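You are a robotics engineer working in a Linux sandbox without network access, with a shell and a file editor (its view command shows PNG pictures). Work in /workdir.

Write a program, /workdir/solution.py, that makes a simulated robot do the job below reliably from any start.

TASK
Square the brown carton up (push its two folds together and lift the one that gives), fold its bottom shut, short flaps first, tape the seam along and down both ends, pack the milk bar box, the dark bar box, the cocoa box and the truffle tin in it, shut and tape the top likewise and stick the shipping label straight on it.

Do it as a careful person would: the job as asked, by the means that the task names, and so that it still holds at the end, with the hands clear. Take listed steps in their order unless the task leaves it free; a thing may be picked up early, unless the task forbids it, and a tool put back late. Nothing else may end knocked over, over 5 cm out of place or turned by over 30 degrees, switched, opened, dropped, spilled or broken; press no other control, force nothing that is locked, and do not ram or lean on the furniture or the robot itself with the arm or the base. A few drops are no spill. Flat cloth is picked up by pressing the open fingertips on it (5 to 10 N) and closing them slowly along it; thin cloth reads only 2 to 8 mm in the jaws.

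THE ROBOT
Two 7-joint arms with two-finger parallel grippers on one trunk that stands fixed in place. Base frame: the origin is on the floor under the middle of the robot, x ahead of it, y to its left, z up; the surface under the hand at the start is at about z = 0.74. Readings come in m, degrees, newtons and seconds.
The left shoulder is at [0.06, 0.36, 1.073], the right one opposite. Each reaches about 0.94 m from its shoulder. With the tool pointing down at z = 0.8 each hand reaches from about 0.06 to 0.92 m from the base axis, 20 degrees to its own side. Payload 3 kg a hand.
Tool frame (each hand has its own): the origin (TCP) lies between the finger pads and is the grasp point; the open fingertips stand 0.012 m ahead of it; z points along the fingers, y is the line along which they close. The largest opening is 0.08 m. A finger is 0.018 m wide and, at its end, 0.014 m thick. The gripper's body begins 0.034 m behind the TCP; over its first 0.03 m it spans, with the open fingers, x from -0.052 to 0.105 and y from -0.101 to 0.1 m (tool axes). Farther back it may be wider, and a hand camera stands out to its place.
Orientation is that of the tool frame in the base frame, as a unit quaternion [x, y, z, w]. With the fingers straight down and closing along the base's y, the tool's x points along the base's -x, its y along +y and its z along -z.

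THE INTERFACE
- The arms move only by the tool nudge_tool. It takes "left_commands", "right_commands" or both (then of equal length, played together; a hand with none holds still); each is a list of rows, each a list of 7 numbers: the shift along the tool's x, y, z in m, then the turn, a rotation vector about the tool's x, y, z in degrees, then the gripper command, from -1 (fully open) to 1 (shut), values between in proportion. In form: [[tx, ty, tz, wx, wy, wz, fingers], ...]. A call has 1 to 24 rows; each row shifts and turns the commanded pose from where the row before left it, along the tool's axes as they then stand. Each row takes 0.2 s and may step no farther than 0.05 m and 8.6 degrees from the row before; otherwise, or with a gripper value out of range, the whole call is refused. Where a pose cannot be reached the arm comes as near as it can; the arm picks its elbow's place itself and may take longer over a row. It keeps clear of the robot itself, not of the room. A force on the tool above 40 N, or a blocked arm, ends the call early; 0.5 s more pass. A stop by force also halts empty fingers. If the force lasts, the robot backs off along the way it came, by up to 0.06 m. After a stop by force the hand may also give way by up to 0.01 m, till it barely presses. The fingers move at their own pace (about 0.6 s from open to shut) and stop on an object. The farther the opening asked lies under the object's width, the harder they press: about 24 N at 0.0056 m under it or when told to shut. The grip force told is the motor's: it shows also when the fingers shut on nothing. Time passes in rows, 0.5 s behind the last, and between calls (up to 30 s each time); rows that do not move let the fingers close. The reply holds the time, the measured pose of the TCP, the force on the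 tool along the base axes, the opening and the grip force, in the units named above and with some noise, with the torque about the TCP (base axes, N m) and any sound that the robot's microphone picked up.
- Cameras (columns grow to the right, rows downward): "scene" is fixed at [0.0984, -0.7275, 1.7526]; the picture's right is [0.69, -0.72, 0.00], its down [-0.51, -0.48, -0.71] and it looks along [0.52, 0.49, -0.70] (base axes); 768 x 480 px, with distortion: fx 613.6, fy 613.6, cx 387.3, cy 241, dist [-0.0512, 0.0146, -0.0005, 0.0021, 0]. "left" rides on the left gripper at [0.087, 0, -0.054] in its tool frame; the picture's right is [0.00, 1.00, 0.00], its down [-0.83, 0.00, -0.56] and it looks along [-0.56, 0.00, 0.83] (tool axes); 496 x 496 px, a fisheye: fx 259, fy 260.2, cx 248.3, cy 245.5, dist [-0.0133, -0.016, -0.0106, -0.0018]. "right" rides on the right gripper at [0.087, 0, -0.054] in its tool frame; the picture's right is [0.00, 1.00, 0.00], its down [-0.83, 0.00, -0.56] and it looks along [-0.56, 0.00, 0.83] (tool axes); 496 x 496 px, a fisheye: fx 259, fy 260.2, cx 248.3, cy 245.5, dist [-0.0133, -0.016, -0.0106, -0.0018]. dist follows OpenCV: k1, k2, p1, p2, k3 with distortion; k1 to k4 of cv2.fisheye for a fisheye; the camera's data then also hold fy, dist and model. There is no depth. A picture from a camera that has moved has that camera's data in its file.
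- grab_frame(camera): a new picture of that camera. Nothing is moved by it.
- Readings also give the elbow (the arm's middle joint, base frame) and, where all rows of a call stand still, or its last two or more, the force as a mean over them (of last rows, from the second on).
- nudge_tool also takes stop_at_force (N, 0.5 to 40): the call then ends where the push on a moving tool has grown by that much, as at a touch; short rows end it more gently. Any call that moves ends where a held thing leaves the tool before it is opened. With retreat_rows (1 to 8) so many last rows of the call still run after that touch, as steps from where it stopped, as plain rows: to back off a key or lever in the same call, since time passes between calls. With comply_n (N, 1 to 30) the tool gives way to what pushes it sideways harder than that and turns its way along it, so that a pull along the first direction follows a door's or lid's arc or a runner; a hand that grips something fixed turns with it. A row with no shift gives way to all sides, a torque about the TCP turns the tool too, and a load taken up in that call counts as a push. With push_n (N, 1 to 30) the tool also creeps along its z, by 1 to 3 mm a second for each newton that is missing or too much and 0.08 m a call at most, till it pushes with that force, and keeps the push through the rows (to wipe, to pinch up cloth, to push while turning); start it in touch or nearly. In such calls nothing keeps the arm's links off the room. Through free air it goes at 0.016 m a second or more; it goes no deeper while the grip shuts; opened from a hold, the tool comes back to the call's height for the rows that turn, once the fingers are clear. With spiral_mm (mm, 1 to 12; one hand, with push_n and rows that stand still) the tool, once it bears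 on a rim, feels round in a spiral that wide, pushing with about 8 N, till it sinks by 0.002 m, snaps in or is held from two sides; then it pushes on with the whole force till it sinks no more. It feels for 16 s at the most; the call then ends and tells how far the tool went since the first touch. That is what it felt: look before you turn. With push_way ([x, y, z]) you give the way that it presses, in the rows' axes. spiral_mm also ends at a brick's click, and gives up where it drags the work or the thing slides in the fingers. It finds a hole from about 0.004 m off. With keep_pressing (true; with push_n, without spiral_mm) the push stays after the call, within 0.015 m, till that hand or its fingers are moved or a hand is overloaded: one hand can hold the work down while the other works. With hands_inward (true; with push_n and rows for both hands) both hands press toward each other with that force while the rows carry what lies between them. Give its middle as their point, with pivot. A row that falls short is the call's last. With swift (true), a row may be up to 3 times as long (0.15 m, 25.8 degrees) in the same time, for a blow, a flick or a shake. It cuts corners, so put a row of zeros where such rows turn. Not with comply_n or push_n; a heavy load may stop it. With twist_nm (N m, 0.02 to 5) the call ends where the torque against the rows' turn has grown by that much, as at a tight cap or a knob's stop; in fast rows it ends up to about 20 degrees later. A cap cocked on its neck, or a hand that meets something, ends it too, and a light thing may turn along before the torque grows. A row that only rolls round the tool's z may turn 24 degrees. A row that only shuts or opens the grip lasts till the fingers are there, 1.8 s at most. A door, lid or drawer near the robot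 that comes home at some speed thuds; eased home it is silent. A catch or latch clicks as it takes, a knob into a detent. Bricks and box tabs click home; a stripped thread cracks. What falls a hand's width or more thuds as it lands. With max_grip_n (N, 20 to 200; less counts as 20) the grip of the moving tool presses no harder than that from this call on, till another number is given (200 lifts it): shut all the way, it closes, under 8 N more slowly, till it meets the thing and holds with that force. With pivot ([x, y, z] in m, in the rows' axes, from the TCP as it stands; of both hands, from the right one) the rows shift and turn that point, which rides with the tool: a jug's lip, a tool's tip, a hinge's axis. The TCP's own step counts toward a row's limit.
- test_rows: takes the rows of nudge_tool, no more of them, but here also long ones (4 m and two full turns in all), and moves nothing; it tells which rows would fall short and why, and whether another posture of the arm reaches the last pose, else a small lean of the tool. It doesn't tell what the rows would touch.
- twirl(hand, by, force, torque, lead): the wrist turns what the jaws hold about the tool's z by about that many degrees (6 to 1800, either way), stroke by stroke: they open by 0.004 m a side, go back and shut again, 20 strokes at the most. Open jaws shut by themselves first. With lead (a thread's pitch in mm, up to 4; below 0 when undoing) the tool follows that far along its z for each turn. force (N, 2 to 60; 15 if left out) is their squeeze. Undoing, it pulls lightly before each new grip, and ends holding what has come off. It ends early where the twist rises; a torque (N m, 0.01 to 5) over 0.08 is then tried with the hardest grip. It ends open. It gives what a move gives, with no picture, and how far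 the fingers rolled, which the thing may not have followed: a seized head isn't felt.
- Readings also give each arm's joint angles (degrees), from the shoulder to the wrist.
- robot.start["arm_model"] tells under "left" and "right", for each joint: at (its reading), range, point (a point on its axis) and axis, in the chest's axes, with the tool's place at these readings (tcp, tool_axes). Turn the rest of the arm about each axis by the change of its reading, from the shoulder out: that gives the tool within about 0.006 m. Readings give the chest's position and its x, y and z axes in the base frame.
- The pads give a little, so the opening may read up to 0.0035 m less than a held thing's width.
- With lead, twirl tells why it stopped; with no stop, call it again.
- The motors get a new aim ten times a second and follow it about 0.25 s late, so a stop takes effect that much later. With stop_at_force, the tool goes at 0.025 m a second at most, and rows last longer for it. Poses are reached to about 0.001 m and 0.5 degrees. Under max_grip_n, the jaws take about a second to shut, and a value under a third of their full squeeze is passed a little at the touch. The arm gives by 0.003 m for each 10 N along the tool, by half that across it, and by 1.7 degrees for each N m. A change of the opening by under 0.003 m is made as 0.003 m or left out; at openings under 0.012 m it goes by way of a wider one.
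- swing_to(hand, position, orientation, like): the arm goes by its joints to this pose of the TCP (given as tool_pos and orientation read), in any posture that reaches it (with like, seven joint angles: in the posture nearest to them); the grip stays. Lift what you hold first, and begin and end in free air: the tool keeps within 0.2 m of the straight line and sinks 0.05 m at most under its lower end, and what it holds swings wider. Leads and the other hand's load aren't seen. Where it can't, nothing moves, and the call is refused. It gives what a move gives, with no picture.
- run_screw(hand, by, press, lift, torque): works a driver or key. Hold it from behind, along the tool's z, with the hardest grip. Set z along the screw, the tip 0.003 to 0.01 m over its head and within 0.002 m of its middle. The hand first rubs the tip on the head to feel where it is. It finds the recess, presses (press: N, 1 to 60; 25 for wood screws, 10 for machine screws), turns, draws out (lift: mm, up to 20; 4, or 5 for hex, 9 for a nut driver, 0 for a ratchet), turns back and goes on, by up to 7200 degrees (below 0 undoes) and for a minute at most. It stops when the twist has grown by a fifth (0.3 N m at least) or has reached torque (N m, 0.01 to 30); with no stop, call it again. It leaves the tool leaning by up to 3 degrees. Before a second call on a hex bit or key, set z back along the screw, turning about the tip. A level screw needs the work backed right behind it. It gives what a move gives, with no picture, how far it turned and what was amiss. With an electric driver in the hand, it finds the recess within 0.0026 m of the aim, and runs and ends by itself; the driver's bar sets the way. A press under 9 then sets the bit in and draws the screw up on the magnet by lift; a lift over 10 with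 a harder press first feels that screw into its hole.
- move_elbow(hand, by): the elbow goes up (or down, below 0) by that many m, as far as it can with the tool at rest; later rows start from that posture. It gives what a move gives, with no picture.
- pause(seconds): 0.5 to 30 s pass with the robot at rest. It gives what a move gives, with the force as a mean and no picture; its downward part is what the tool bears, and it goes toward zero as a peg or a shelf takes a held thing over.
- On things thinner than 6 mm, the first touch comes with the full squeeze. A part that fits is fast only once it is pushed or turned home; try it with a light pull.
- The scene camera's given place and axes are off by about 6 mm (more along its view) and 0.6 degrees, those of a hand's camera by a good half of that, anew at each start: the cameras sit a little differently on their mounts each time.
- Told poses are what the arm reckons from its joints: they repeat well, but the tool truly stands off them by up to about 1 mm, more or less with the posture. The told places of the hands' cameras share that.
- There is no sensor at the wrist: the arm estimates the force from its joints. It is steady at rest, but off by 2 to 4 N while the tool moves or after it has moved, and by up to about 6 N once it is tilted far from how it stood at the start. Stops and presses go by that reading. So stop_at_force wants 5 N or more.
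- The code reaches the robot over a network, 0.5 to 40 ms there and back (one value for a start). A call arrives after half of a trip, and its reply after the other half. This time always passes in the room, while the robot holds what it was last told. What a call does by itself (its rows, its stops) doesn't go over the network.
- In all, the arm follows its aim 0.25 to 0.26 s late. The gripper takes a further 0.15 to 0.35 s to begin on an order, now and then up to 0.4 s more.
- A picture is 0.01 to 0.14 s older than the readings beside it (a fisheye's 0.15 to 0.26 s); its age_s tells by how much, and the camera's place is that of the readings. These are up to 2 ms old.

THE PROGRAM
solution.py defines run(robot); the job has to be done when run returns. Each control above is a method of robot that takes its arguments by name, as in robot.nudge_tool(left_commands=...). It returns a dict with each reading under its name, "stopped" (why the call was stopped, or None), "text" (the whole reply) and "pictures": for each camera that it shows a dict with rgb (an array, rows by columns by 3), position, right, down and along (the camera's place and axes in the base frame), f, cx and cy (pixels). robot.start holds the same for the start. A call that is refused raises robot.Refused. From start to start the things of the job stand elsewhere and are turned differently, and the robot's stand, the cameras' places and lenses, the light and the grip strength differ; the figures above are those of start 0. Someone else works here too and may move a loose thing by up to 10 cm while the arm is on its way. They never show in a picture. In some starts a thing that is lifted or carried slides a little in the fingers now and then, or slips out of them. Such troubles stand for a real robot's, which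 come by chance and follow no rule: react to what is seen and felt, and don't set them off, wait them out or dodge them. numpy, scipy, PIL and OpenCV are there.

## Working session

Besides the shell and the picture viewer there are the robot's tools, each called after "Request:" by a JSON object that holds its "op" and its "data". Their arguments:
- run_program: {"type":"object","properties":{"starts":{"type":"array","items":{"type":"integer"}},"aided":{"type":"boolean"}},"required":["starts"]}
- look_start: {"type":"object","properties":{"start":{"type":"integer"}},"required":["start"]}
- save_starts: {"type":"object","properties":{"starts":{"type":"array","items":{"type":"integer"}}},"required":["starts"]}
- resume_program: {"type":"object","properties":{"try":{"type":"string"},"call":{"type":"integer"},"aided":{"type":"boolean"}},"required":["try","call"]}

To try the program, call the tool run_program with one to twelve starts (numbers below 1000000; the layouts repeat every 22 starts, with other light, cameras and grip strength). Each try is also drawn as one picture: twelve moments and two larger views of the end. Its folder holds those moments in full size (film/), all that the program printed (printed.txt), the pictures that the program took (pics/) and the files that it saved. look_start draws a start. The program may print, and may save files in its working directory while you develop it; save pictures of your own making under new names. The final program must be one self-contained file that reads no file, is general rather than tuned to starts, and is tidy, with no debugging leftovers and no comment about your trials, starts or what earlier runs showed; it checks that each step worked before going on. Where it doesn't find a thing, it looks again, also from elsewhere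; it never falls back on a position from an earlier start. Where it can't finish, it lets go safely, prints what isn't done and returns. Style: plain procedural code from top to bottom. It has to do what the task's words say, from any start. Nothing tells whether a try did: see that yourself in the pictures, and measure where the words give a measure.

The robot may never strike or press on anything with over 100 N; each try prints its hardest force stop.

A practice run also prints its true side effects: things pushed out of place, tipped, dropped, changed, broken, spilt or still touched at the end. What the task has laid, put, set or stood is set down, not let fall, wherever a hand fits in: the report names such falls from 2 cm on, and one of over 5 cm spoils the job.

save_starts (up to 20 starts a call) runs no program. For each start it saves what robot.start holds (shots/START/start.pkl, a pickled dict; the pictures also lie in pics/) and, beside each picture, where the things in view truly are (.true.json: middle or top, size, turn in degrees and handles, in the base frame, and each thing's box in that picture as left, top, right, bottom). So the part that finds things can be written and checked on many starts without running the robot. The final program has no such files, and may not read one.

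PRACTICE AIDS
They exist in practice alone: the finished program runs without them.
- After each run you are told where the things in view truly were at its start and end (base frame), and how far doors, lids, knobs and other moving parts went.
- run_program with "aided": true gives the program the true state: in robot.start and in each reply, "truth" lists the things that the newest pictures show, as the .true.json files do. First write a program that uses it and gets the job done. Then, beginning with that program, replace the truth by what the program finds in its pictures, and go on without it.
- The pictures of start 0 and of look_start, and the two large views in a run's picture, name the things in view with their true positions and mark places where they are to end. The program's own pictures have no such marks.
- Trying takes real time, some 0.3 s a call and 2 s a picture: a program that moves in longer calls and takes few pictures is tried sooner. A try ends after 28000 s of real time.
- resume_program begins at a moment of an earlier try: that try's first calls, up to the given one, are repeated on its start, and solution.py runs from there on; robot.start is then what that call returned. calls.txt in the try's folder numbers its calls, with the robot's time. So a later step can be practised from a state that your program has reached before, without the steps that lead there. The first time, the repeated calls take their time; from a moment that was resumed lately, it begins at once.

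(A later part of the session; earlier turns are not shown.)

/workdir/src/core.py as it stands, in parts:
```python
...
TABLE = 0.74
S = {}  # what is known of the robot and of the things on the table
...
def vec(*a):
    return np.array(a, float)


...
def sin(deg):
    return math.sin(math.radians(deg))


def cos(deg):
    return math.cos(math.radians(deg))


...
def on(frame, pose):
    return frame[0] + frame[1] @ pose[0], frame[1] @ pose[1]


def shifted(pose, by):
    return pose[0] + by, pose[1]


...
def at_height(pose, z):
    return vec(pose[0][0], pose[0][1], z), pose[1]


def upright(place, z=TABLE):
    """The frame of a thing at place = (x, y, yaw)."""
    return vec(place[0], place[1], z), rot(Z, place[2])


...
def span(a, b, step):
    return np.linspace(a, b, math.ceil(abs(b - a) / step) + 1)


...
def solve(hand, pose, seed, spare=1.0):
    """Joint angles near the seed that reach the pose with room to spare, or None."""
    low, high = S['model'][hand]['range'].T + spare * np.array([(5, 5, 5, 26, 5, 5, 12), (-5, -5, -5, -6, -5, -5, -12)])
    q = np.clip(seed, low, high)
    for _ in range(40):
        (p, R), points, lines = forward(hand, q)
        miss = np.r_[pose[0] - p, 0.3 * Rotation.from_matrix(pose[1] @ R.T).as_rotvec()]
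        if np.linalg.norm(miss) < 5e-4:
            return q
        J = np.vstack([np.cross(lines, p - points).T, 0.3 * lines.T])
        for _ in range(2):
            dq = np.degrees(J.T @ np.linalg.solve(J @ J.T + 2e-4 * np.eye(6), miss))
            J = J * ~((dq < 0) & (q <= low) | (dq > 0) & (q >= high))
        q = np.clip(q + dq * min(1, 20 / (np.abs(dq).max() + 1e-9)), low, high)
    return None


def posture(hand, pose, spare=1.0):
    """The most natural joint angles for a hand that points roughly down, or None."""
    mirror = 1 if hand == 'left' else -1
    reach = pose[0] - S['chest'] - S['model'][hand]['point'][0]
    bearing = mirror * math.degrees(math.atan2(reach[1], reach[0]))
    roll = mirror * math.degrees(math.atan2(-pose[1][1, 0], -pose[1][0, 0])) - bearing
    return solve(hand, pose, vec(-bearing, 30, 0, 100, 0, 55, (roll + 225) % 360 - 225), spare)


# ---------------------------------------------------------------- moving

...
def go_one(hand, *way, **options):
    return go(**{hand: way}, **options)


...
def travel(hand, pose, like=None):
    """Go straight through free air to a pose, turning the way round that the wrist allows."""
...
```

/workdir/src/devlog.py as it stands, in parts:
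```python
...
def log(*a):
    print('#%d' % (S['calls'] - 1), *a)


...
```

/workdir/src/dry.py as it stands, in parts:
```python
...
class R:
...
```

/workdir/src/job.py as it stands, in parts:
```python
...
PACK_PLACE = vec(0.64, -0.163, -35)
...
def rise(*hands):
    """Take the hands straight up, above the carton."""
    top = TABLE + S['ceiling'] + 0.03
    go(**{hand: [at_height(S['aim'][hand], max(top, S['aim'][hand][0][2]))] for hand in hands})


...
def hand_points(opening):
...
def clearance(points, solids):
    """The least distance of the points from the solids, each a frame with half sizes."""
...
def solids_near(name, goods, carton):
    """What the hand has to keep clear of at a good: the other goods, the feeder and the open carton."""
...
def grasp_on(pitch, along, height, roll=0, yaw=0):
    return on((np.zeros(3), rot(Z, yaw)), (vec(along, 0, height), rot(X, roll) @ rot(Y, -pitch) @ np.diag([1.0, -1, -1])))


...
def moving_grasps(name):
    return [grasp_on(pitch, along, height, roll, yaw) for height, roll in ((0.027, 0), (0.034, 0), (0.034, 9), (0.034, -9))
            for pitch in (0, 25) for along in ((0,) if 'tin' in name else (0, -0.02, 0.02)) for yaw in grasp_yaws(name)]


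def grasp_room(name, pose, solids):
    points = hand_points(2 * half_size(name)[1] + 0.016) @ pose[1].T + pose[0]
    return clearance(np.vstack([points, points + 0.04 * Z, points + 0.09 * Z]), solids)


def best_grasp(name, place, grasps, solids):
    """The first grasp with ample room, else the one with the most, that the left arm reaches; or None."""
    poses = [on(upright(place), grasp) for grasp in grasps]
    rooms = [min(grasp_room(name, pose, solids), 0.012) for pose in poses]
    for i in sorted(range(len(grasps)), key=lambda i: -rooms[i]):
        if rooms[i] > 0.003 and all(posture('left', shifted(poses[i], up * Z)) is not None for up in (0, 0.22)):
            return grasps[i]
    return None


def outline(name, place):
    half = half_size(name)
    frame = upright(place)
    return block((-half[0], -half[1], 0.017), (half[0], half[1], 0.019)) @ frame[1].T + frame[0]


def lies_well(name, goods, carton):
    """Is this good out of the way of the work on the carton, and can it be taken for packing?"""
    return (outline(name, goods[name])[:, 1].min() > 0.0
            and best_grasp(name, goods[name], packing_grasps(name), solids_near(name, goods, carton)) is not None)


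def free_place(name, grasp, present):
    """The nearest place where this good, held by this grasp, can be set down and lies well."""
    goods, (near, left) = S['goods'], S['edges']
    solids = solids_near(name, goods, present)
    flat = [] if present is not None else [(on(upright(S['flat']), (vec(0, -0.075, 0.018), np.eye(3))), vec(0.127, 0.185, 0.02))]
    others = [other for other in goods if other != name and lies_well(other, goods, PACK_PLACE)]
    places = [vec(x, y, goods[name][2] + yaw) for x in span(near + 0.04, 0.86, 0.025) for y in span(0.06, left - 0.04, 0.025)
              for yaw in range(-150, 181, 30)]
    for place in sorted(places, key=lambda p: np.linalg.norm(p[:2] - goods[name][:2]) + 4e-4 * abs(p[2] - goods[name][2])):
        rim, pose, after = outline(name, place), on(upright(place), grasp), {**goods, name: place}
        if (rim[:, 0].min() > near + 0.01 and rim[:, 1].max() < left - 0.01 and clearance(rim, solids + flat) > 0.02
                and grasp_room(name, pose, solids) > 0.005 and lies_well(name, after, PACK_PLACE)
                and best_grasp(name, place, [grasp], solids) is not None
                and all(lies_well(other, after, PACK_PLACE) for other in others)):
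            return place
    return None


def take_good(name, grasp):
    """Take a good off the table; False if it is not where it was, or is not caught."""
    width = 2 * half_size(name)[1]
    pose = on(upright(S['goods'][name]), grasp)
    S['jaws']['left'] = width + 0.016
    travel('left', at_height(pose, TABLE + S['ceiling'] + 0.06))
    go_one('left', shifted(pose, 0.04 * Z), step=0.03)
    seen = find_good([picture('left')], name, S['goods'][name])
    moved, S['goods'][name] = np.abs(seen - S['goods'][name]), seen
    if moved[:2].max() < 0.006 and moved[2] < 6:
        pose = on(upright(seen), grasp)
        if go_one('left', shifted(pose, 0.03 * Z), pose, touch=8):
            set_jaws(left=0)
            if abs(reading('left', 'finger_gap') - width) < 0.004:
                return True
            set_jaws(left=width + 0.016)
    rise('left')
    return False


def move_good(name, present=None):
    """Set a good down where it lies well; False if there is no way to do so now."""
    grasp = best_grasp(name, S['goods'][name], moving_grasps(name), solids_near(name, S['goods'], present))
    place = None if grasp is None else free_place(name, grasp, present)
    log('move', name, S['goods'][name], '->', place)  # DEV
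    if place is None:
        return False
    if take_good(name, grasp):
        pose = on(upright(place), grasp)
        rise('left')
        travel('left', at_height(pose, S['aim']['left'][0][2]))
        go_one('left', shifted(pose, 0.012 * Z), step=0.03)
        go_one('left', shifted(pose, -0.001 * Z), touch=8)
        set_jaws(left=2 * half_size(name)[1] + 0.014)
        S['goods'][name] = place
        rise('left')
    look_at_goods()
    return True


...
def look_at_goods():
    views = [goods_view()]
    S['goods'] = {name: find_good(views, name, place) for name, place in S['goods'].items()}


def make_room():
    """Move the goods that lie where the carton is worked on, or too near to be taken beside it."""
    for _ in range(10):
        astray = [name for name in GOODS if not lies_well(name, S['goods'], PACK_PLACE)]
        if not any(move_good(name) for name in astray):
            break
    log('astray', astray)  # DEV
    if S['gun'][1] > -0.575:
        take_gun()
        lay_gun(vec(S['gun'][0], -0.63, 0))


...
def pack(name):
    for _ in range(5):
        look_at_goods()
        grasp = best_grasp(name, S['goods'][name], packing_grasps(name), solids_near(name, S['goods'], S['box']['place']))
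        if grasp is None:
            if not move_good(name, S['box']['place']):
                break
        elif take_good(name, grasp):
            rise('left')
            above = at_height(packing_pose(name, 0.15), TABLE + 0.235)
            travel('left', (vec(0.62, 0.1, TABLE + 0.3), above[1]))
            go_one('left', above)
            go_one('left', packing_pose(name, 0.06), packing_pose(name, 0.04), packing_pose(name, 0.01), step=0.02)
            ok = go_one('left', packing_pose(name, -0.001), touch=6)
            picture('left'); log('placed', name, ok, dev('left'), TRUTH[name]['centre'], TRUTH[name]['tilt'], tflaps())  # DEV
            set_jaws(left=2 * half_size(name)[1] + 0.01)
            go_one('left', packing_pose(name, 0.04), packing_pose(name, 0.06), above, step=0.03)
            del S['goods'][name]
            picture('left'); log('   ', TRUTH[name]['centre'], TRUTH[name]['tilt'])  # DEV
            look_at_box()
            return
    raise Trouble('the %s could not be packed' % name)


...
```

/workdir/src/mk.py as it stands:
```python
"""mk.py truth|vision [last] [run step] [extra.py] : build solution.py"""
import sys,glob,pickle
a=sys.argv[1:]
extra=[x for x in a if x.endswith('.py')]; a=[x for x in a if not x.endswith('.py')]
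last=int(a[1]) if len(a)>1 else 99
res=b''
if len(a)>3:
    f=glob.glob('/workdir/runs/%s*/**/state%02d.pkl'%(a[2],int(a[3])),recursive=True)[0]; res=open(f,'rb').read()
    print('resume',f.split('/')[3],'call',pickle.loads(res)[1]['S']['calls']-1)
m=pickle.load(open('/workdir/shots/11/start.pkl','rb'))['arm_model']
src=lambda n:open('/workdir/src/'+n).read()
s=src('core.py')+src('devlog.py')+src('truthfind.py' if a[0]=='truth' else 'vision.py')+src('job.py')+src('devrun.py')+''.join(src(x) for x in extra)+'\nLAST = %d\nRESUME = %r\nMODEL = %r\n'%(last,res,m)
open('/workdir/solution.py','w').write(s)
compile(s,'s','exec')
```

View /workdir/pics/m.png

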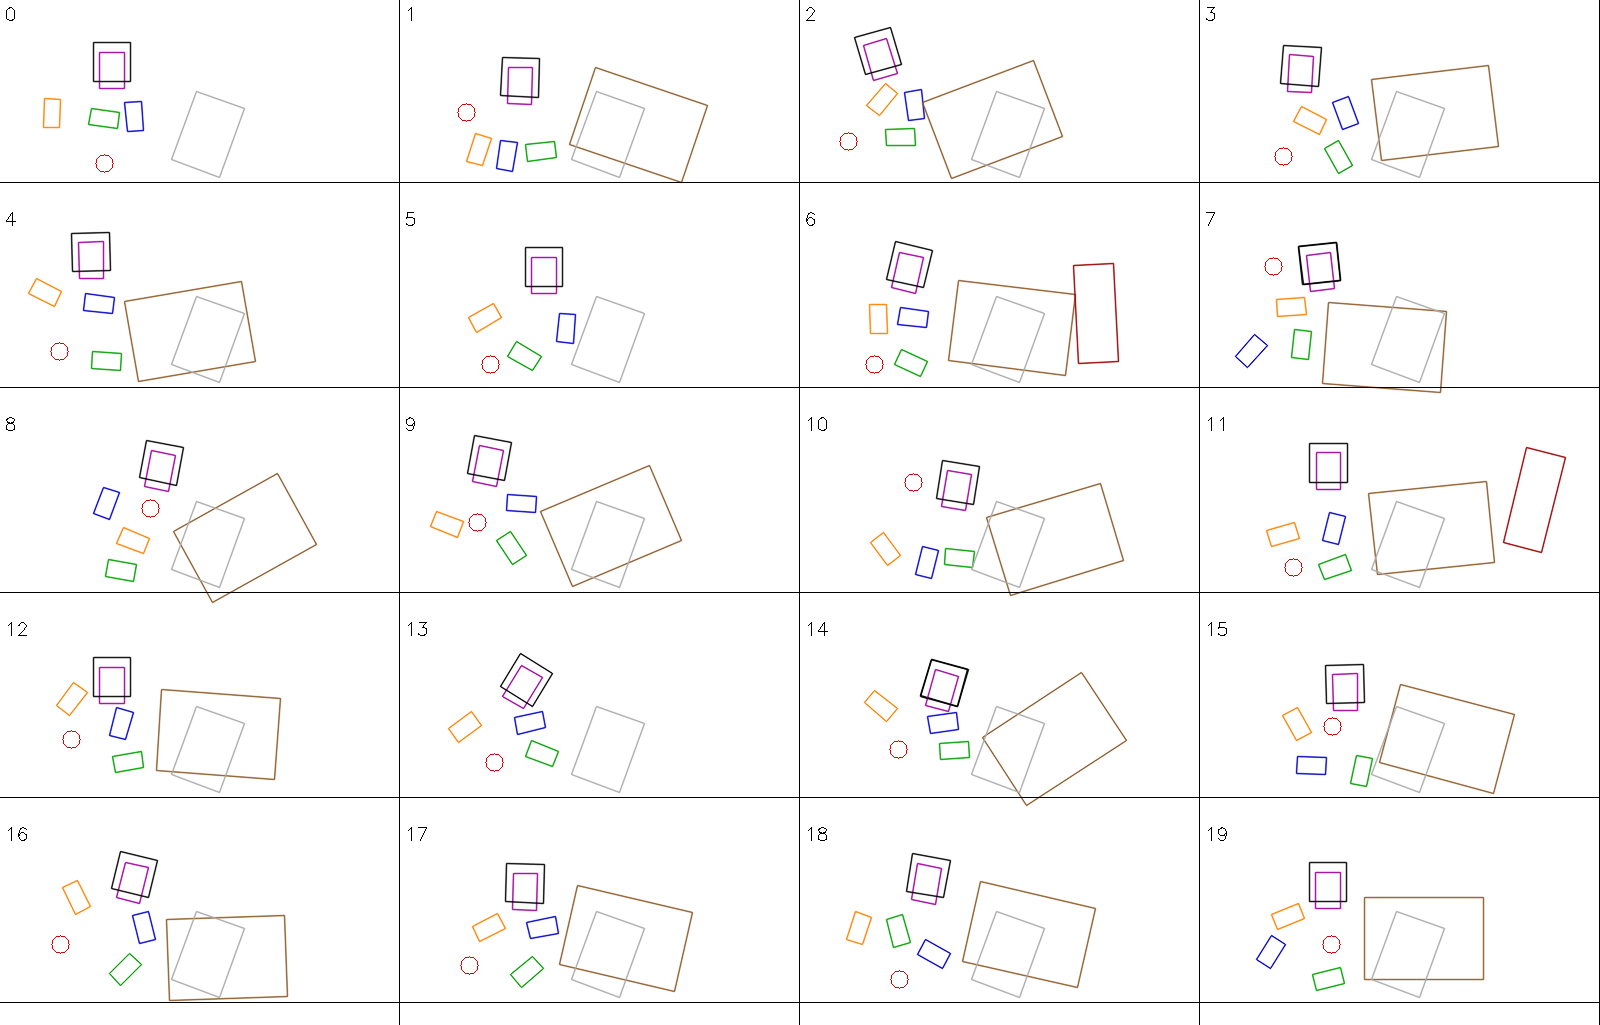

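```bash
cd /workdir; python3 - <<'E'
p='src/core.py'; s=open(p).read()
s=s.replace("(5, 5, 5, 26, 5, 5, 12), (-5, -5, -5, -6, -5, -5, -12)","(5, 5, 5, 26, 5, 5, 28), (-5, -5, -5, -6, -5, -5, -22)")
open(p,'w').write(s)
p='src/job.py'; s=open(p).read()
old=s[s.index('def free_place('):s.index('def take_good(')]
new='''def obstacles(name, carton):
    """What a good has to keep clear of: the carton, flat while its place is None, and all that the hand has to."""
    flat = [(on(upright(S['flat']), (vec(0, -0.075, 0.018), np.eye(3))), vec(0.127, 0.185, 0.02))] if carton is None else []
    return solids_near(name, S['goods'], carton) + flat


def fits(name, place, solids, gap):
    rim, (near, left) = outline(name, place), S['edges']
    return rim[:, 0].min() > near + 0.01 and rim[:, 1].max() < left - 0.01 and clearance(rim, solids) > gap


def free_place(name, grasp, carton):
    """The nearest place where this good, held by this grasp, can be set down and lies well."""
    goods, (near, left) = S['goods'], S['edges']
    solids = obstacles(name, carton)
    others = [other for other in goods if other != name and lies_well(other, goods, PACK_PLACE)]
    places = [vec(x, y, goods[name][2] + yaw) for x in span(near + 0.04, 0.86, 0.025) for y in span(0.06, left - 0.04, 0.025)
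              for yaw in range(-150, 181, 30)]
    for place in sorted(places, key=lambda p: np.linalg.norm(p[:2] - goods[name][:2]) + 4e-4 * abs(p[2] - goods[name][2])):
        after = {**goods, name: place}
        if (fits(name, place, solids, 0.02) and grasp_room(name, on(upright(place), grasp), solids) > 0.005
                and lies_well(name, after, PACK_PLACE) and best_grasp(name, place, [grasp], solids) is not None
                and all(lies_well(other, after, PACK_PLACE) for other in others)):
            return place
    return None


def slide_out(name, carton):
    """Drag a good that the jaws cannot get round, under the fingertips, to where they can."""
    start, solids = S['goods'][name], obstacles(name, carton)
    gap = min(0.006, clearance(outline(name, start), solids) - 0.001)
    points = hand_points(0.02)
    presses = [grasp_on(0, 0, 0.048, yaw=yaw) for yaw in (90, 270)]
    for far in span(0.03, 0.12, 0.015):
        for bearing in range(0, 360, 20):
            way = [start + k * vec(cos(bearing), sin(bearing), 0) for k in span(0, far, 0.015)]
            if not all(fits(name, place, solids, gap) for place in way[1:]):
                continue
            if grasp_room_at_best(name, way[-1], solids) < 0.01:
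                continue
            for press in presses:
                poses = [on(upright(place), press) for place in way]
                if (all(clearance(points @ R.T + p, solids) > 0.003 for p, R in poses)
                        and all(posture('left', pose) is not None for pose in (poses[0], poses[-1]))):
                    log('slide', name, start, '->', way[-1])  # DEV
                    S['jaws']['left'] = 0.02
                    travel('left', at_height(poses[0], TABLE + S['ceiling'] + 0.06))
                    go_one('left', shifted(poses[0], 0.015 * Z), step=0.03)
                    if not go_one('left', shifted(poses[0], -0.008 * Z), touch=6):
                        height = S['at']['left'][0][2] - 0.003
                        go_one('left', at_height(poses[0], height), at_height(poses[-1], height), step=0.008)
                    S['goods'][name] = way[-1]
                    rise('left')
                    look_at_goods()
                    return True
    return False


def grasp_room_at_best(name, place, solids):
    grasp = best_grasp(name, place, moving_grasps(name), solids)
    return 0 if grasp is None else grasp_room(name, on(upright(place), grasp), solids)


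'''
s=s.replace(old,new)
s=s.replace('''def move_good(name, present=None):
    """Set a good down where it lies well; False if there is no way to do so now."""
    grasp = best_grasp(name, S['goods'][name], moving_grasps(name), solids_near(name, S['goods'], present))
    place = None if grasp is None else free_place(name, grasp, present)
''','''def move_good(name, carton=None):
    """Set a good down where it lies well; False if there is no way to do so now."""
    grasp = best_grasp(name, S['goods'][name], moving_grasps(name), obstacles(name, carton))
    place = None if grasp is None else free_place(name, grasp, carton)
''')
s=s.replace('''        if not any(move_good(name) for name in astray):
''','''        if not any(move_good(name) for name in astray) and not any(slide_out(name, None) for name in astray):
''')
s=s.replace('''            if not move_good(name, S['box']['place']):
''','''            if not move_good(name, S['box']['place']) and not slide_out(name, S['box']['place']):
''')
open(p,'w').write(s)
E
python3 src/mk.py truth;  for s in $(seq 0 19); do echo S$s $(python3 src/dry.py $s 2>&1 | grep "move \|slide\|astray\|Trouble:\|!! short\|LIMIT left\|cpu\|Error" | cut -c1-90| sed 's/ bar box//; s/  */ /g; s/\[[^]]*\] -> \[[^]]*\]//' | tr '\n' ';'); done
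```

```text
S0 #18 move milk ;#31 move dark ;#44 astray [];cpu 2.367325782775879;
S1 #18 move milk ;#31 astray [];cpu 2.2710883617401123;
S2 #18 astray []; #265 LIMIT left [-33, 33, 47, 108, -11, 20, -208];cpu 1.979377031326294;
S3 #18 move milk ;#31 move dark ;#44 move cocoa box ;#58 astray [];cpu 2.7904293537139893;
S4 #18 move cocoa box ;#31 astray [];cpu 2.2662932872772217;
S5 #18 move dark [ 0.715 -0.069 175. ] -> None;#18 slide dark ;#24 move dark ;#40 astray [];cpu 2.8740687370300293;
S6 #18 move dark ;#31 astray []; #314 LIMIT left [-73, 16, 86, 134, -9, 28, -208];cpu 2.370605707168579;
S7 #18 move truffle tin ;#34 astray [];cpu 3.2299365997314453;
S8 #18 move cocoa box ;#31 move truffle tin ;#47 astray [];cpu 2.6038670539855957;
S9 #18 move dark ;#31 astray [];cpu 2.396526336669922;
S10 #18 move milk ;#31 move dark ;#46 move truffle tin ;#61 astray []; #285 LIMIT left [-7, 11, 35, 129, 11, 15, -208];cpu 3.587639331817627;
S11 #18 move milk ;#31 move dark ;#44 astray []; #268 LIMIT left [1, 23, 23, 110, 6, 22, -208];cpu 2.3960232734680176;
S12 #18 astray []; #265 LIMIT left [-30, 39, 43, 97, -13, 24, -208];cpu 2.1129393577575684;
S13 #18 move milk ;#31 move dark [ 0.763 0.044 103. ] -> None;#31 slide dark ;#37 astray [];cpu 3.2040414810180664;
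S14 #18 move milk ;#31 move dark [ 0.762 0.002 98. ] -> None;#31 move cocoa box ;#44 move dark [ 0.762 0.002 98. ] -> None;#44 slide dark ;#50 move dark ;#63 astray []; #266 LIMIT left [-41, 21, 67, 129, -8, 18, -208];cpu 3.3390259742736816;
S15 #18 move milk ;#31 move truffle tin ;#46 astray [];cpu 2.791698455810547;
S16 #19 move dark ;#32 astray []; #233 LIMIT left [-10, 12, 37, 128, 9, 15, -208];cpu 2.409363031387329;
S17 #18 move dark ;#31 astray []; #232 LIMIT left [-25, 15, 52, 128, 2, 16, -208];cpu 2.5512869358062744;
S18 #18 move dark ;#31 astray []; #275 LIMIT left [-6, 17, 15, 120, 12, 10, -203];cpu 2.528122663497925;
S19 #18 move milk ; #19 LIMIT left [63, 33, -36, 109, 26, 46, 118];#31 astray []; #253 LIMIT left [-42, 14, 53, 129, 2, 16, -208];cpu 2.3506929874420166;
```

```bash
cd /workdir; python3 - <<'E'
p='src/core.py'; s=open(p).read()
old=s[s.index('def posture('):s.index('# ---------------------------------------------------------------- moving')]
new='''def natural(hand, pose):
    """A first guess at the joint angles for a hand that points roughly down."""
    mirror = 1 if hand == 'left' else -1
    reach = pose[0] - S['chest'] - S['model'][hand]['point'][0]
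    bearing = mirror * math.degrees(math.atan2(reach[1], reach[0]))
    roll = mirror * math.degrees(math.atan2(-pose[1][1, 0], -pose[1][0, 0])) - bearing
    return vec(-bearing, 30, 0, 100, 0, 55, (roll + 225) % 360 - 225)


def posture(hand, pose, spare=1.0):
    return solve(hand, pose, natural(hand, pose), spare)


'''
s=s.replace(old,new); open(p,'w').write(s)
p='src/job.py'; s=open(p).read()
s=s.replace("key=lambda i: -rooms[i]):","key=lambda i: (-rooms[i], abs(natural('left', poses[i])[6] + 30) // 50)):")
s=s.replace('"""The first grasp with ample room, else the one with the most, that the left arm reaches; or None."""','"""The grasp with the most room and the least twist of the wrist that the left arm reaches, or None."""')
open(p,'w').write(s)
E
python3 src/mk.py truth;  for s in $(seq 0 19); do echo S$s $(python3 src/dry.py $s 2>&1 | grep "move \|slide\|astray\|Trouble:\|!! short\|LIMIT left\|Error" | cut -c1-90| sed 's/ bar box//; s/  */ /g; s/\[[^]]*\] -> \[[^]]*\]//' | tr '\n' ';'); done
```

```text
S0 #18 move milk ;#31 move dark ;#44 astray [];
S1 #18 move milk ;#31 astray [];
S2 #18 astray []; #265 LIMIT left [-33, 33, 47, 108, -11, 20, -208];
S3 #18 move milk ;#31 move dark ;#44 move cocoa box ;#58 astray [];
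S4 #18 move cocoa box ;#31 astray [];
S5 #18 move dark [ 0.715 -0.069 175. ] -> None;#18 slide dark ;#24 move dark ;#40 astray [];
S6 #18 move dark ;#31 astray [];
S7 #18 move truffle tin ;#34 astray [];
S8 #18 move cocoa box ;#31 move truffle tin ;#47 astray [];
S9 #18 move dark ;#31 astray [];
S10 #18 move milk ;#31 move dark ;#44 move truffle tin ;#59 astray []; #283 LIMIT left [-7, 11, 35, 129, 11, 15, -208];
S11 #18 move milk ;#31 move dark ;#44 astray []; #268 LIMIT left [1, 23, 23, 110, 6, 22, -208];
S12 #18 astray []; #265 LIMIT left [-30, 39, 43, 97, -13, 24, -208];
S13 #18 move milk ;#32 move dark [ 0.763 0.044 103. ] -> None;#32 slide dark ;#38 astray [];
S14 #18 move milk ;#31 move dark [ 0.762 0.002 98. ] -> None;#31 move cocoa box ;#44 move dark [ 0.762 0.002 98. ] -> None;#44 slide dark ;#50 move dark ;#63 astray []; #266 LIMIT left [-41, 21, 67, 129, -8, 18, -208];
S15 #18 move milk ;#31 move truffle tin ;#44 astray [];
S16 #19 move dark ;#32 astray []; #233 LIMIT left [-10, 12, 37, 128, 9, 15, -208];
S17 #18 move dark ;#31 astray []; #232 LIMIT left [-25, 15, 52, 128, 2, 16, -208];
S18 #18 move dark ;#31 astray []; #275 LIMIT left [-6, 17, 15, 120, 12, 10, -203];
S19 #18 move milk ;#31 astray []; #253 LIMIT left [-42, 14, 53, 129, 2, 16, -208];
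```

Request:
{"op": "run_program", "data": {"starts": [2,6,8,14], "aided": true}}

```text
start 2: the program ran to its end; ended at 58 s after 41 calls; force stops 0; side effects: none; picture: runs/066_start2/film.png
truly, at the start (base frame, m): brown carton middle [0.699, -0.081, 0.742], turned -69.0 degrees; milk bar box middle [0.671, 0.136, 0.758], turned 91.0 degrees; brown carton inside top [0.657, -0.097, 0.818], turned -69.0 degrees; dark bar box middle [0.771, 0.092, 0.758], turned 7.0 degrees; cocoa box middle [0.789, 0.193, 0.758], turned 140.0 degrees; truffle tin middle [0.657, 0.298, 0.758], turned 135.0 degrees; shipping label middle [0.915, 0.199, 0.815], turned -74.0 degrees; brown carton left bottom flap middle [0.607, -0.079, 0.748], turned to 0.0 degrees (shut 90.0, open 0.0); brown carton front bottom flap middle [0.616, -0.113, 0.742], turned to 0.0 degrees (shut 90.0, open 0.0); brown carton back bottom flap middle [0.67, -0.253, 0.751], turned to 0.0 degrees (shut 90.0, open 0.0); brown carton left wall middle [0.686, -0.048, 0.748], turned to 2.0 degrees (shut 90.0, open 0.0); brown carton back wall middle [0.753, -0.221, 0.751], turned to 178.0 degrees (shut 90.0, open 0.0); brown carton left top flap middle [0.765, -0.018, 0.748], turned to 0.0 degrees (shut 90.0, open 0.0); brown carton front top flap middle [0.782, -0.049, 0.742], turned to 0.0 degrees (shut 90.0, open 0.0); brown carton back top flap middle [0.836, -0.189, 0.751], turned to 0.0 degrees (shut 90.0, open 0.0)
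truly, at the end (base frame, m): milk bar box middle [0.671, 0.136, 0.758], turned 91.0 degrees; brown carton inside top [0.657, -0.097, 0.818], turned -69.0 degrees; dark bar box middle [0.771, 0.092, 0.758], turned 7.0 degrees; cocoa box middle [0.789, 0.193, 0.758], turned 140.0 degrees; truffle tin middle [0.657, 0.298, 0.758], turned 135.0 degrees; shipping label middle [0.915, 0.199, 0.815], turned -74.0 degrees; brown carton back wall middle [0.753, -0.221, 0.751], turned to 178.0 degrees (shut 90.0, open 0.0); brown carton back bottom flap middle [0.67, -0.253, 0.751], turned to 0.0 degrees (shut 90.0, open 0.0); brown carton front bottom flap middle [0.616, -0.113, 0.742], turned to 0.0 degrees (shut 90.0, open 0.0); brown carton back top flap middle [0.836, -0.189, 0.751], turned to 0.0 degrees (shut 90.0, open 0.0); brown carton left wall middle [0.686, -0.048, 0.748], turned to 2.0 degrees (shut 90.0, open 0.0); brown carton left bottom flap middle [0.607, -0.079, 0.748], turned to 0.0 degrees (shut 90.0, open 0.0); brown carton front top flap middle [0.782, -0.049, 0.742], turned to 0.0 degrees (shut 90.0, open 0.0); brown carton left top flap middle [0.765, -0.018, 0.748], turned to 0.0 degrees (shut 90.0, open 0.0); carton leaflet middle [1.074, -0.155, 0.873], turned -70.0 degrees
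truly, parts that move: brown carton left bottom flap turns from 90 (shut) to 0 (open) degrees: 0 at the start, 0 to 0 on the way, 0 at the end; brown carton front bottom flap turns from 90 (shut) to 0 (open) degrees: 0 at the start, 0 to 0 on the way, 0 at the end; brown carton back bottom flap turns from 90 (shut) to 0 (open) degrees: 0 at the start, 0 to 0 on the way, 0 at the end; brown carton left wall turns from 90 (shut) to 0 (open) degrees: 2 at the start, 2 to 2 on the way, 2 at the end; brown carton back wall turns from 90 (shut) to 0 (open) degrees: 178 at the start, 178 to 178 on the way, 178 at the end; brown carton left top flap turns from 90 (shut) to 0 (open) degrees: 0 at the start, 0 to 0 on the way, 0 at the end; brown carton front top flap turns from 90 (shut) to 0 (open) degrees: 0 at the start, 0 to 0 on the way, 0 at the end; brown carton back top flap turns from 90 (shut) to 0 (open) degrees: 0 at the start, 0 to 0 on the way, 0 at the end
#0 === step 0 survey t=0
#18 === step 1 make_room t=22
#18 astray []
#23 gun grip dp[-0.3  0.6  1.5] dr[-0.1 -0.1  0.2] F[-1  0  1] g21.9/36
#30 === step 2 pop_open t=44
#35 flat [ 0.699 -0.081 21.171]
   #36 >> right hand out of reach, approached as far as the arm can: row 7 (row 7: the arm would meet the other arm; short by 0.009 m and 1.0 degrees)
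   #37 >> right hand out of reach, approached as far as the arm can: row 2 (row 2: the arm would meet the other arm; short by 0.009 m and 1.0 degrees)
   #38 >> right hand out of reach, approached as far as the arm can: row 1 (row 1: the arm would meet the other arm; short by 0.024 m and 2.0 degrees)
 for k in shares], pose)
    ~~~~~~^^^^^^^^^^^^^^^^^^^^^^^^^^^^^^^^^^^^^^^^^^^^^^^^^^^^^^^^^^^^^^^^^^^^^^^^^^^^^^^^^^^^^^^^^^^^^^^^^
  File "solution.py", line 190, in go_one
    return go(**{hand: way}, **options)
  File "solution.py", line 185, in go
    return go(**rest, step=step, turn=turn, touch=touch) if stations[row:] else True
           ~~^^^^^^^^^^^^^^^^^^^^^^^^^^^^^^^^^^^^^^^^^^^
  File "solution.py", line 185, in go
    return go(**rest, step=step, turn=turn, touch=touch) if stations[row:] else True
           ~~^^^^^^^^^^^^^^^^^^^^^^^^^^^^^^^^^^^^^^^^^^^
  File "solution.py", line 183, in go
    raise Trouble('a pose is out of reach')
<run_path>.Trouble: a pose is out of reach

#41 KB=0 KT=0 FB=0 FT=0 LB=0 LT=0 LW=2 [ 13.4  25.   37.6  90.3 -17.4  62.6   9.6] [137.  -82.4 -92.3  95.2 -81.8  85.4  27.5]

start 6: the program ran to its end; ended at 903 s after 510 calls; force stops 0; side effects: none; picture: runs/066_start6/film.png
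truly, at the start (base frame, m): brown carton middle [0.726, -0.138, 0.742], turned -97.0 degrees; milk bar box middle [0.606, 0.102, 0.758], turned 65.0 degrees; brown carton inside top [0.682, -0.133, 0.818], turned -97.0 degrees; dark bar box middle [0.747, 0.096, 0.758], turned -97.0 degrees; cocoa box middle [0.744, 0.204, 0.758], turned 2.0 degrees; truffle tin middle [0.602, 0.218, 0.758], turned -46.0 degrees; shipping label middle [0.888, 0.114, 0.815], turned -103.0 degrees; brown carton back bottom flap middle [0.62, -0.277, 0.751], turned to 0.0 degrees (shut 90.0, open 0.0); brown carton back wall middle [0.709, -0.287, 0.751], turned to 178.0 degrees (shut 90.0, open 0.0); brown carton front bottom flap middle [0.638, -0.128, 0.742], turned to 0.0 degrees (shut 90.0, open 0.0); brown carton left bottom flap middle [0.646, -0.094, 0.748], turned to 0.0 degrees (shut 90.0, open 0.0); brown carton left wall middle [0.73, -0.103, 0.748], turned to 2.0 degrees (shut 90.0, open 0.0); brown carton back top flap middle [0.797, -0.298, 0.751], turned to 0.0 degrees (shut 90.0, open 0.0); brown carton front top flap middle [0.814, -0.149, 0.742], turned to 0.0 degrees (shut 90.0, open 0.0); brown carton left top flap middle [0.815, -0.113, 0.748], turned to 0.0 degrees (shut 90.0, open 0.0); red tape gun middle [0.76, -0.475, 0.769], turned 3.0 degrees
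truly, at the end (base frame, m): brown carton middle [0.665, -0.272, 0.792], turned 161.0 degrees; shipping label middle [0.701, -0.167, 0.845], turned -109.0 degrees; brown carton right top flap middle [0.619, -0.173, 0.839], turned to 89.9 degrees (shut 90.0, open 0.0); brown carton front top flap middle [0.678, -0.236, 0.843], turned to 90.2 degrees (shut 90.0, open 0.0); brown carton back top flap middle [0.698, -0.161, 0.843], turned to 90.2 degrees (shut 90.0, open 0.0); brown carton right wall middle [0.582, -0.161, 0.792], turned to 87.6 degrees (shut 90.0, open 0.0); brown carton back wall middle [0.71, -0.125, 0.792], turned to 92.4 degrees (shut 90.0, open 0.0); red tape gun middle [0.764, -0.472, 0.769], turned 3.0 degrees
truly, parts that move: brown carton back bottom flap turns from 90 (shut) to 0 (open) degrees: 0 at the start, -61.6 to 90.2 on the way, 90 at the end; brown carton back wall turns from 90 (shut) to 0 (open) degrees: 178 at the start, 45.3 to 178 on the way, 92.4 at the end; brown carton front bottom flap turns from 90 (shut) to 0 (open) degrees: 0 at the start, -61.4 to 90.2 on the way, 90 at the end; brown carton left bottom flap turns from 90 (shut) to 0 (open) degrees: 0 at the start, 0 to 123 on the way, 89.7 at the end; brown carton left wall turns from 90 (shut) to 0 (open) degrees: 2 at the start, 2 to 134.7 on the way, 87.6 at the end; brown carton back top flap turns from 90 (shut) to 0 (open) degrees: 0 at the start, -60.9 to 90.3 on the way, 90.2 at the end; brown carton front top flap turns from 90 (shut) to 0 (open) degrees: 0 at the start, -80.1 to 90.3 on the way, 90.2 at the end; brown carton left top flap turns from 90 (shut) to 0 (open) degrees: 0 at the start, -87.7 to 129.6 on the way, 89.9 at the end
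ox True dp[-1.6  0.6  1.4] dr[-0.1 -0.3 -0.1] F[ 1 -1  0] g51.8/31 [0.673, -0.216, 0.782] 22 KB=90 KT=-28 FB=90 FT=-39 LB=90 LT=-46 LW=88 RB=90
#306     [0.676, -0.215, 0.765] 0
#311 carton [ 0.644 -0.168  0.792] 142.0 90 KB=90 KT=-28 FB=90 FT=-39 LT=-43 LW=88 RB=90 RT=-44
#311 === step 11 <lambda> t=539
#325 placed dark bar box True dp[1.3 0.4 1. ] dr[ 0.1 -0.1  0.1] F[ 1 -1  0] g51.8/31 [0.59, -0.149, 0.782] 22 KB=90 KT=-28 FB=90 FT=-39 LB=90 RB=90 RT=-46
#328     [0.59, -0.144, 0.765] 0
#333 carton [ 0.644 -0.168  0.792] 142.0 90 KT=-28 FB=90 FT=-39 LT=-43 LW=88 RB=90 RT=-44
#333 === step 12 <lambda> t=572
#337 swing left [0.713 0.203 1.   ] [ -23   20   36  116  -57   21 -120] [  25   16  -13  120  -24   11 -142]
#349 placed cocoa box True dp[ 0.1 -0.6  0.6] dr[-0.3 -0.4  0.2] F[ 1  0 -1] g51.0/31 [0.633, -0.182, 0.778] 24 KB=90 KT=-28 FB=90 FT=-39 LB=90 LW=88 RB=90
#352     [0.636, -0.179, 0.762] 0
#357 carton [ 0.644 -0.168  0.792] 142.0 90 KT=-28 FB=90 FT=-39 LT=-43 LW=88 RB=90 RT=-44
#357 === step 13 <lambda> t=613
#370 placed truffle tin True dp[0.3 0.  0.9] dr[ 0.2 -0.1  0.1] F[ 0 -2  2] g56.2/31 [0.64, -0.173, 0.798] 0 KB=90 KT=-28 FB=90 FT=-39 LB=90 LW=88 RB=90
#373     [0.64, -0.173, 0.798] 0
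#378 carton [ 0.644 -0.168  0.792] 142.0 90 KT=-28 FB=90 FT=-39 LT=-43 LW=88 RB=90 RT=-44
#378 === step 14 fold_short_flaps t=644
#389 carton [ 0.644 -0.167  0.792] 142.0 90 KB=90 KT=-29 FB=90 FT=-39 LT=67 LW=88 RB=90 RT=64
#389 === step 15 bring_back t=668
#402 carton [ 0.685 -0.2    0.792] 161.0 90 KB=90 KT=-29 FB=90 FT=-39 LT=67 LW=88 RB=90 RT=64
#402 === step 16 fold_long_flaps t=689
#418 carton [ 0.686 -0.199  0.792] 161.0 90 KB=90 KT=52 FB=90 FT=46 LB=90 LT=89 LW=88 RT=89
#418 === step 17 tape_seam t=723
#423 gun grip dp[-2.1 -2.3 -0.7] dr[-0.1  0.1 -0.1] F[-1  1  1] g21.9/31
#431 hold dp[-0.7 -1.   5.5] dr[-0.2  0.3 -0.3] F[-5  2 11] g30.8/1
#434 gun off [ 1.967 -0.992 -2.711]
#447 side hold dp[-0.3  0.4  9.5] dr[-0.3  0.2  0.1] F[-6  3 19] g60.2/0
#463 cut 30.0 heard: snap, rip 9 9 9 1 1 1 1 1 1 1 1 1 1 1 1 2 2 2
   #464 LIMIT right [-21, -25, 49, 168, 145, 68, -29]
   #468 >> heard: snap
#478 carton [ 0.689 -0.199  0.792] 161.0 90 KB=90 KT=90 FB=90 FT=90 LB=90 LT=90 LW=88 RT=90
#478 === step 18 stick_label t=826
#479 swing left [0.761 0.143 1.015] [ 21  26 -12 107 -62  -6 -25] [ 28  26 -16 113 -28  -9 -56]
#510 carton [ 0.688 -0.199  0.792] 161.0 90 KB=90 KT=90 FB=90 FT=90 LB=90 LT=90 LW=88 RT=90
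#510 [0.701, -0.167, 0.845] -109.0 [0.845, 0.845]

start 8: the program ran to its end; ended at 136 s after 100 calls; force stops 0; side effects: pk carton back is still touched; pk carton left is still touched; picture: runs/066_start8/film.png
truly, at the start (base frame, m): brown carton middle [0.664, -0.25, 0.742], turned -61.0 degrees; milk bar box middle [0.599, 0.072, 0.758], turned -100.0 degrees; brown carton inside top [0.625, -0.271, 0.818], turned -61.0 degrees; dark bar box middle [0.808, 0.117, 0.758], turned 159.0 degrees; cocoa box middle [0.691, 0.033, 0.758], turned -112.0 degrees; truffle tin middle [0.793, -0.021, 0.758], turned -18.0 degrees; shipping label middle [0.91, -0.05, 0.815], turned -101.0 degrees; brown carton left bottom flap middle [0.572, -0.26, 0.748], turned to 0.0 degrees (shut 90.0, open 0.0); brown carton front bottom flap middle [0.586, -0.293, 0.742], turned to 0.0 degrees (shut 90.0, open 0.0); brown carton left wall middle [0.647, -0.219, 0.748], turned to 2.0 degrees (shut 90.0, open 0.0); brown carton left top flap middle [0.721, -0.178, 0.748], turned to 0.0 degrees (shut 90.0, open 0.0); brown carton front top flap middle [0.741, -0.206, 0.742], turned to 0.0 degrees (shut 90.0, open 0.0); brown carton back bottom flap middle [0.659, -0.424, 0.751], turned to 0.0 degrees (shut 90.0, open 0.0); brown carton back wall middle [0.737, -0.381, 0.751], turned to 178.0 degrees (shut 90.0, open 0.0); brown carton right bottom flap middle [0.68, -0.453, 0.744], turned to -0.0 degrees (shut 90.0, open 0.0); brown carton right wall middle [0.754, -0.411, 0.744], turned to 2.0 degrees (shut 90.0, open 0.0)
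truly, at the end (base frame, m): brown carton middle [0.645, -0.215, 0.742], turned -82.0 degrees; milk bar box middle [0.599, 0.072, 0.758], turned -100.0 degrees; brown carton inside top [0.601, -0.221, 0.818], turned -82.0 degrees; dark bar box middle [0.808, 0.117, 0.758], turned 159.0 degrees; cocoa box middle [0.689, 0.06, 0.758], turned -112.0 degrees; truffle tin middle [0.713, 0.181, 0.758], turned -18.0 degrees; shipping label middle [0.91, -0.05, 0.815], turned -101.0 degrees; brown carton back wall middle [0.666, -0.363, 0.751], turned to 178.0 degrees (shut 90.0, open 0.0); brown carton left wall middle [0.64, -0.18, 0.748], turned to 2.0 degrees (shut 90.0, open 0.0); brown carton right wall middle [0.671, -0.398, 0.744], turned to 2.0 degrees (shut 90.0, open 0.0); brown carton back top flap middle [0.754, -0.35, 0.751], turned to 0.0 degrees (shut 90.0, open 0.0); brown carton back bottom flap middle [0.578, -0.376, 0.751], turned to 0.0 degrees (shut 90.0, open 0.0); brown carton front top flap middle [0.733, -0.202, 0.742], turned to 0.1 degrees (shut 90.0, open 0.0); brown carton front bottom flap middle [0.557, -0.227, 0.742], turned to 0.1 degrees (shut 90.0, open 0.0); brown carton right top flap middle [0.755, -0.386, 0.744], turned to -0.0 degrees (shut 90.0, open 0.0); brown carton left top flap middle [0.724, -0.168, 0.748], turned to 0.0 degrees (shut 90.0, open 0.0)
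truly, parts that move: brown carton left bottom flap turns from 90 (shut) to 0 (open) degrees: 0 at the start, 0 to 0 on the way, 0 at the end; brown carton front bottom flap turns from 90 (shut) to 0 (open) degrees: 0 at the start, 0 to 0.1 on the way, 0.1 at the end; brown carton left wall turns from 90 (shut) to 0 (open) degrees: 2 at the start, 2 to 2 on the way, 2 at the end; brown carton left top flap turns from 90 (shut) to 0 (open) degrees: 0 at the start, 0 to 0 on the way, 0 at the end; brown carton front top flap turns from 90 (shut) to 0 (open) degrees: 0 at the start, 0 to 0.1 on the way, 0.1 at the end; brown carton back bottom flap turns from 90 (shut) to 0 (open) degrees: 0 at the start, 0 to 0 on the way, 0 at the end; brown carton back wall turns from 90 (shut) to 0 (open) degrees: 178 at the start, 178 to 178 on the way, 178 at the end; brown carton right bottom flap turns from 90 (shut) to 0 (open) degrees: -0 at the start, -0 to -0 on the way, -0 at the end
#0 === step 0 survey t=0
#18 === step 1 make_room t=22
#18 move cocoa box [   0.691    0.033 -112.   ] -> [   0.689    0.06  -112.   ]
#24 move cocoa box [   0.668   -0.025 -112.   ] -> [   0.689    0.06  -112.   ]
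   #33 >> stopped in row 1 (left hand): the force on the tool changed by as much as was asked; the commanded pose now lies on the row's line, as far along as th
#37 move truffle tin [  0.793  -0.021 -18.   ] -> [  0.713   0.181 -18.   ]
#52 astray []
#52 === step 2 pop_open t=77
#57 flat [ 0.664 -0.25  29.055]
   #60 >> stopped in row 1 (right hand): the force on the tool changed by as much as was asked; the commanded pose now lies on the row's line, as far along as t
#66 flat [ 0.642 -0.224 16.966]
   #69 >> stopped in row 1 (right hand): the force on the tool changed by as much as was asked; the commanded pose now lies on the row's line, as far along as t
#75 flat [ 0.642 -0.218 13.134]
   #78 >> stopped in row 1 (right hand): the force on the tool changed by as much as was asked; the commanded pose now lies on the row's line, as far along as t
#84 flat [ 0.643 -0.217 10.886]
   #87 >> stopped in row 1 (right hand): the force on the tool changed by as much as was asked; the commanded pose now lies on the row's line, as far along as t
#93 flat [ 0.643 -0.216  9.972]
   #96 >> stopped in row 1 (right hand): the force on the tool changed by as much as was asked; the commanded pose now lies on the row's line, as far along as t
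Traceback (most recent call last):
  File "solution.py", line 1150, in dev_run
    step()
    ~~~~^^
  File "solution.py", line 1102, in pop_open
    open_flat(place_flat(), 0.0165)
              ~~~~~~~~~~^^
  File "solution.py", line 421, in place_flat
    raise Trouble('the flat carton could not be slid into place')
<run_path>.Trouble: the flat carton could not be slid into place

#100 KB=0 KT=0 FB=0 FT=0 LB=0 LT=0 LW=2 RB=-0 RT=-0 [ 22.1  22.5  26.7  90.8 -11.6  61.5   6.2] [  4.7  37.8   1.9 114.5  -3.1  27.4   8.5]

start 14: the program ran to its end; ended at 161 s after 113 calls; force stops 0; side effects: pk carton back is still touched; pk carton left is still touched; picture: runs/066_start14/film.png
truly, at the start (base frame, m): brown carton middle [0.672, -0.282, 0.742], turned -57.0 degrees; milk bar box middle [0.676, -0.032, 0.758], turned -86.0 degrees; brown carton inside top [0.634, -0.307, 0.818], turned -57.0 degrees; dark bar box middle [0.762, 0.002, 0.758], turned 98.0 degrees; cocoa box middle [0.817, 0.198, 0.758], turned 51.0 degrees; truffle tin middle [0.679, 0.141, 0.758], turned -85.0 degrees; shipping label middle [0.863, 0.006, 0.815], turned -106.0 degrees; brown carton left bottom flap middle [0.581, -0.3, 0.748], turned to 0.0 degrees (shut 90.0, open 0.0); brown carton front bottom flap middle [0.597, -0.331, 0.742], turned to 0.0 degrees (shut 90.0, open 0.0); brown carton left wall middle [0.652, -0.253, 0.748], turned to 2.0 degrees (shut 90.0, open 0.0); brown carton left top flap middle [0.723, -0.206, 0.748], turned to 0.0 degrees (shut 90.0, open 0.0); brown carton back bottom flap middle [0.68, -0.456, 0.751], turned to 0.0 degrees (shut 90.0, open 0.0); brown carton front top flap middle [0.746, -0.233, 0.742],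 turned to 0.0 degrees (shut 90.0, open 0.0); label feeder middle [0.888, -0.002, 0.777], turned -106.0 degrees; brown carton back wall middle [0.754, -0.407, 0.751], turned to 178.0 degrees (shut 90.0, open 0.0)
truly, at the end (base frame, m): brown carton middle [0.642, -0.217, 0.742], turned -80.0 degrees; milk bar box middle [0.666, 0.23, 0.758], turned -177.0 degrees; brown carton inside top [0.598, -0.224, 0.818], turned -80.0 degrees; dark bar box middle [0.763, 0.06, 0.758], turned 98.0 degrees; cocoa box middle [0.811, 0.205, 0.758], turned 51.0 degrees; truffle tin middle [0.679, 0.141, 0.758], turned -85.0 degrees; shipping label middle [0.863, 0.006, 0.815], turned -106.0 degrees; brown carton back wall middle [0.667, -0.365, 0.751], turned to 178.0 degrees (shut 90.0, open 0.0); brown carton left wall middle [0.636, -0.182, 0.748], turned to 2.0 degrees (shut 90.0, open 0.0); brown carton right wall middle [0.673, -0.4, 0.744], turned to 2.0 degrees (shut 90.0, open 0.0); brown carton back top flap middle [0.754, -0.35, 0.751], turned to 0.0 degrees (shut 90.0, open 0.0); brown carton front top flap middle [0.729, -0.202, 0.742], turned to 0.1 degrees (shut 90.0, open 0.0); brown carton back bottom flap middle [0.579, -0.38, 0.751], turned to 0.0 degrees (shut 90.0, open 0.0); brown carton front bottom flap middle [0.554, -0.232, 0.742], turned to 0.1 degrees (shut 90.0, open 0.0); brown carton left top flap middle [0.72, -0.168, 0.748], turned to 0.0 degrees (shut 90.0, open 0.0); brown carton right top flap middle [0.756, -0.385, 0.744], turned to -0.0 degrees (shut 90.0, open 0.0)
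truly, parts that move: brown carton left bottom flap turns from 90 (shut) to 0 (open) degrees: 0 at the start, 0 to 0 on the way, 0 at the end; brown carton front bottom flap turns from 90 (shut) to 0 (open) degrees: 0 at the start, 0 to 0.1 on the way, 0.1 at the end; brown carton left wall turns from 90 (shut) to 0 (open) degrees: 2 at the start, 2 to 2 on the way, 2 at the end; brown carton left top flap turns from 90 (shut) to 0 (open) degrees: 0 at the start, 0 to 0 on the way, 0 at the end; brown carton back bottom flap turns from 90 (shut) to 0 (open) degrees: 0 at the start, 0 to 0 on the way, 0 at the end; brown carton front top flap turns from 90 (shut) to 0 (open) degrees: 0 at the start, 0 to 0.1 on the way, 0.1 at the end; brown carton back wall turns from 90 (shut) to 0 (open) degrees: 178 at the start, 178 to 178 on the way, 178 at the end; brown carton back top flap turns from 90 (shut) to 0 (open) degrees: 0 at the start, 0 to 0 on the way, 0 at the end
#0 === step 0 survey t=0
#18 === step 1 make_room t=21
#18 move milk bar box [  0.676  -0.032 -86.   ] -> [   0.664    0.23  -176.   ]
   #27 >> stopped in row 1 (left hand): the force on the tool changed by as much as was asked; the commanded pose now lies on the row's line, as far along as th
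#32 move dark bar box [ 0.762  0.002 98.   ] -> None
#32 move cocoa box [ 0.817  0.198 51.   ] -> [ 0.811  0.206 51.   ]
#45 move dark bar box [ 0.762  0.002 98.   ] -> None
#45 slide dark bar box [ 0.762  0.002 98.   ] -> [ 0.754  0.046 98.   ]
   #48 >> stopped in row 1 (left hand): the force on the tool changed by as much as was asked; the commanded pose now lies on the row's line, as far along as th
#52 move dark bar box [ 0.755  0.046 98.   ] -> [ 0.762  0.06  98.   ]
#65 astray []
#65 === step 2 pop_open t=96
#70 flat [ 0.671 -0.282 33.518]
   #73 >> stopped in row 1 (right hand): the force on the tool changed by as much as was asked; the commanded pose now lies on the row's line, as far along as t
#79 flat [ 0.632 -0.228 21.283]
   #82 >> stopped in row 1 (right hand): the force on the tool changed by as much as was asked; the commanded pose now lies on the row's line, as far along as t
#88 flat [ 0.637 -0.22  16.372]
   #91 >> stopped in row 1 (right hand): the force on the tool changed by as much as was asked; the commanded pose now lies on the row's line, as far along as t
#97 flat [ 0.638 -0.217 12.16 ]
   #100 >> stopped in row 1 (right hand): the force on the tool changed by as much as was asked; the commanded pose now lies on the row's line, as far along as t
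#106 flat [ 0.64  -0.218 10.582]
   #109 >> stopped in row 1 (right hand): the force on the tool changed by as much as was asked; the commanded pose now lies on the row's line, as far along as t
Traceback (most recent call last):
  File "solution.py", line 1150, in dev_run
    step()
    ~~~~^^
  File "solution.py", line 1102, in pop_open
    open_flat(place_flat(), 0.0165)
              ~~~~~~~~~~^^
  File "solution.py", line 421, in place_flat
    raise Trouble('the flat carton could not be slid into place')
<run_path>.Trouble: the flat carton could not be slid into place

#113 KB=0 KT=0 FB=0 FT=0 LB=0 LT=0 LW=2 RT=-0 [ 16.9  23.5  32.8  91.  -14.4  61.6   7.7] [  5.1  37.9   1.5 114.1  -2.1  27.9   7.8]
```

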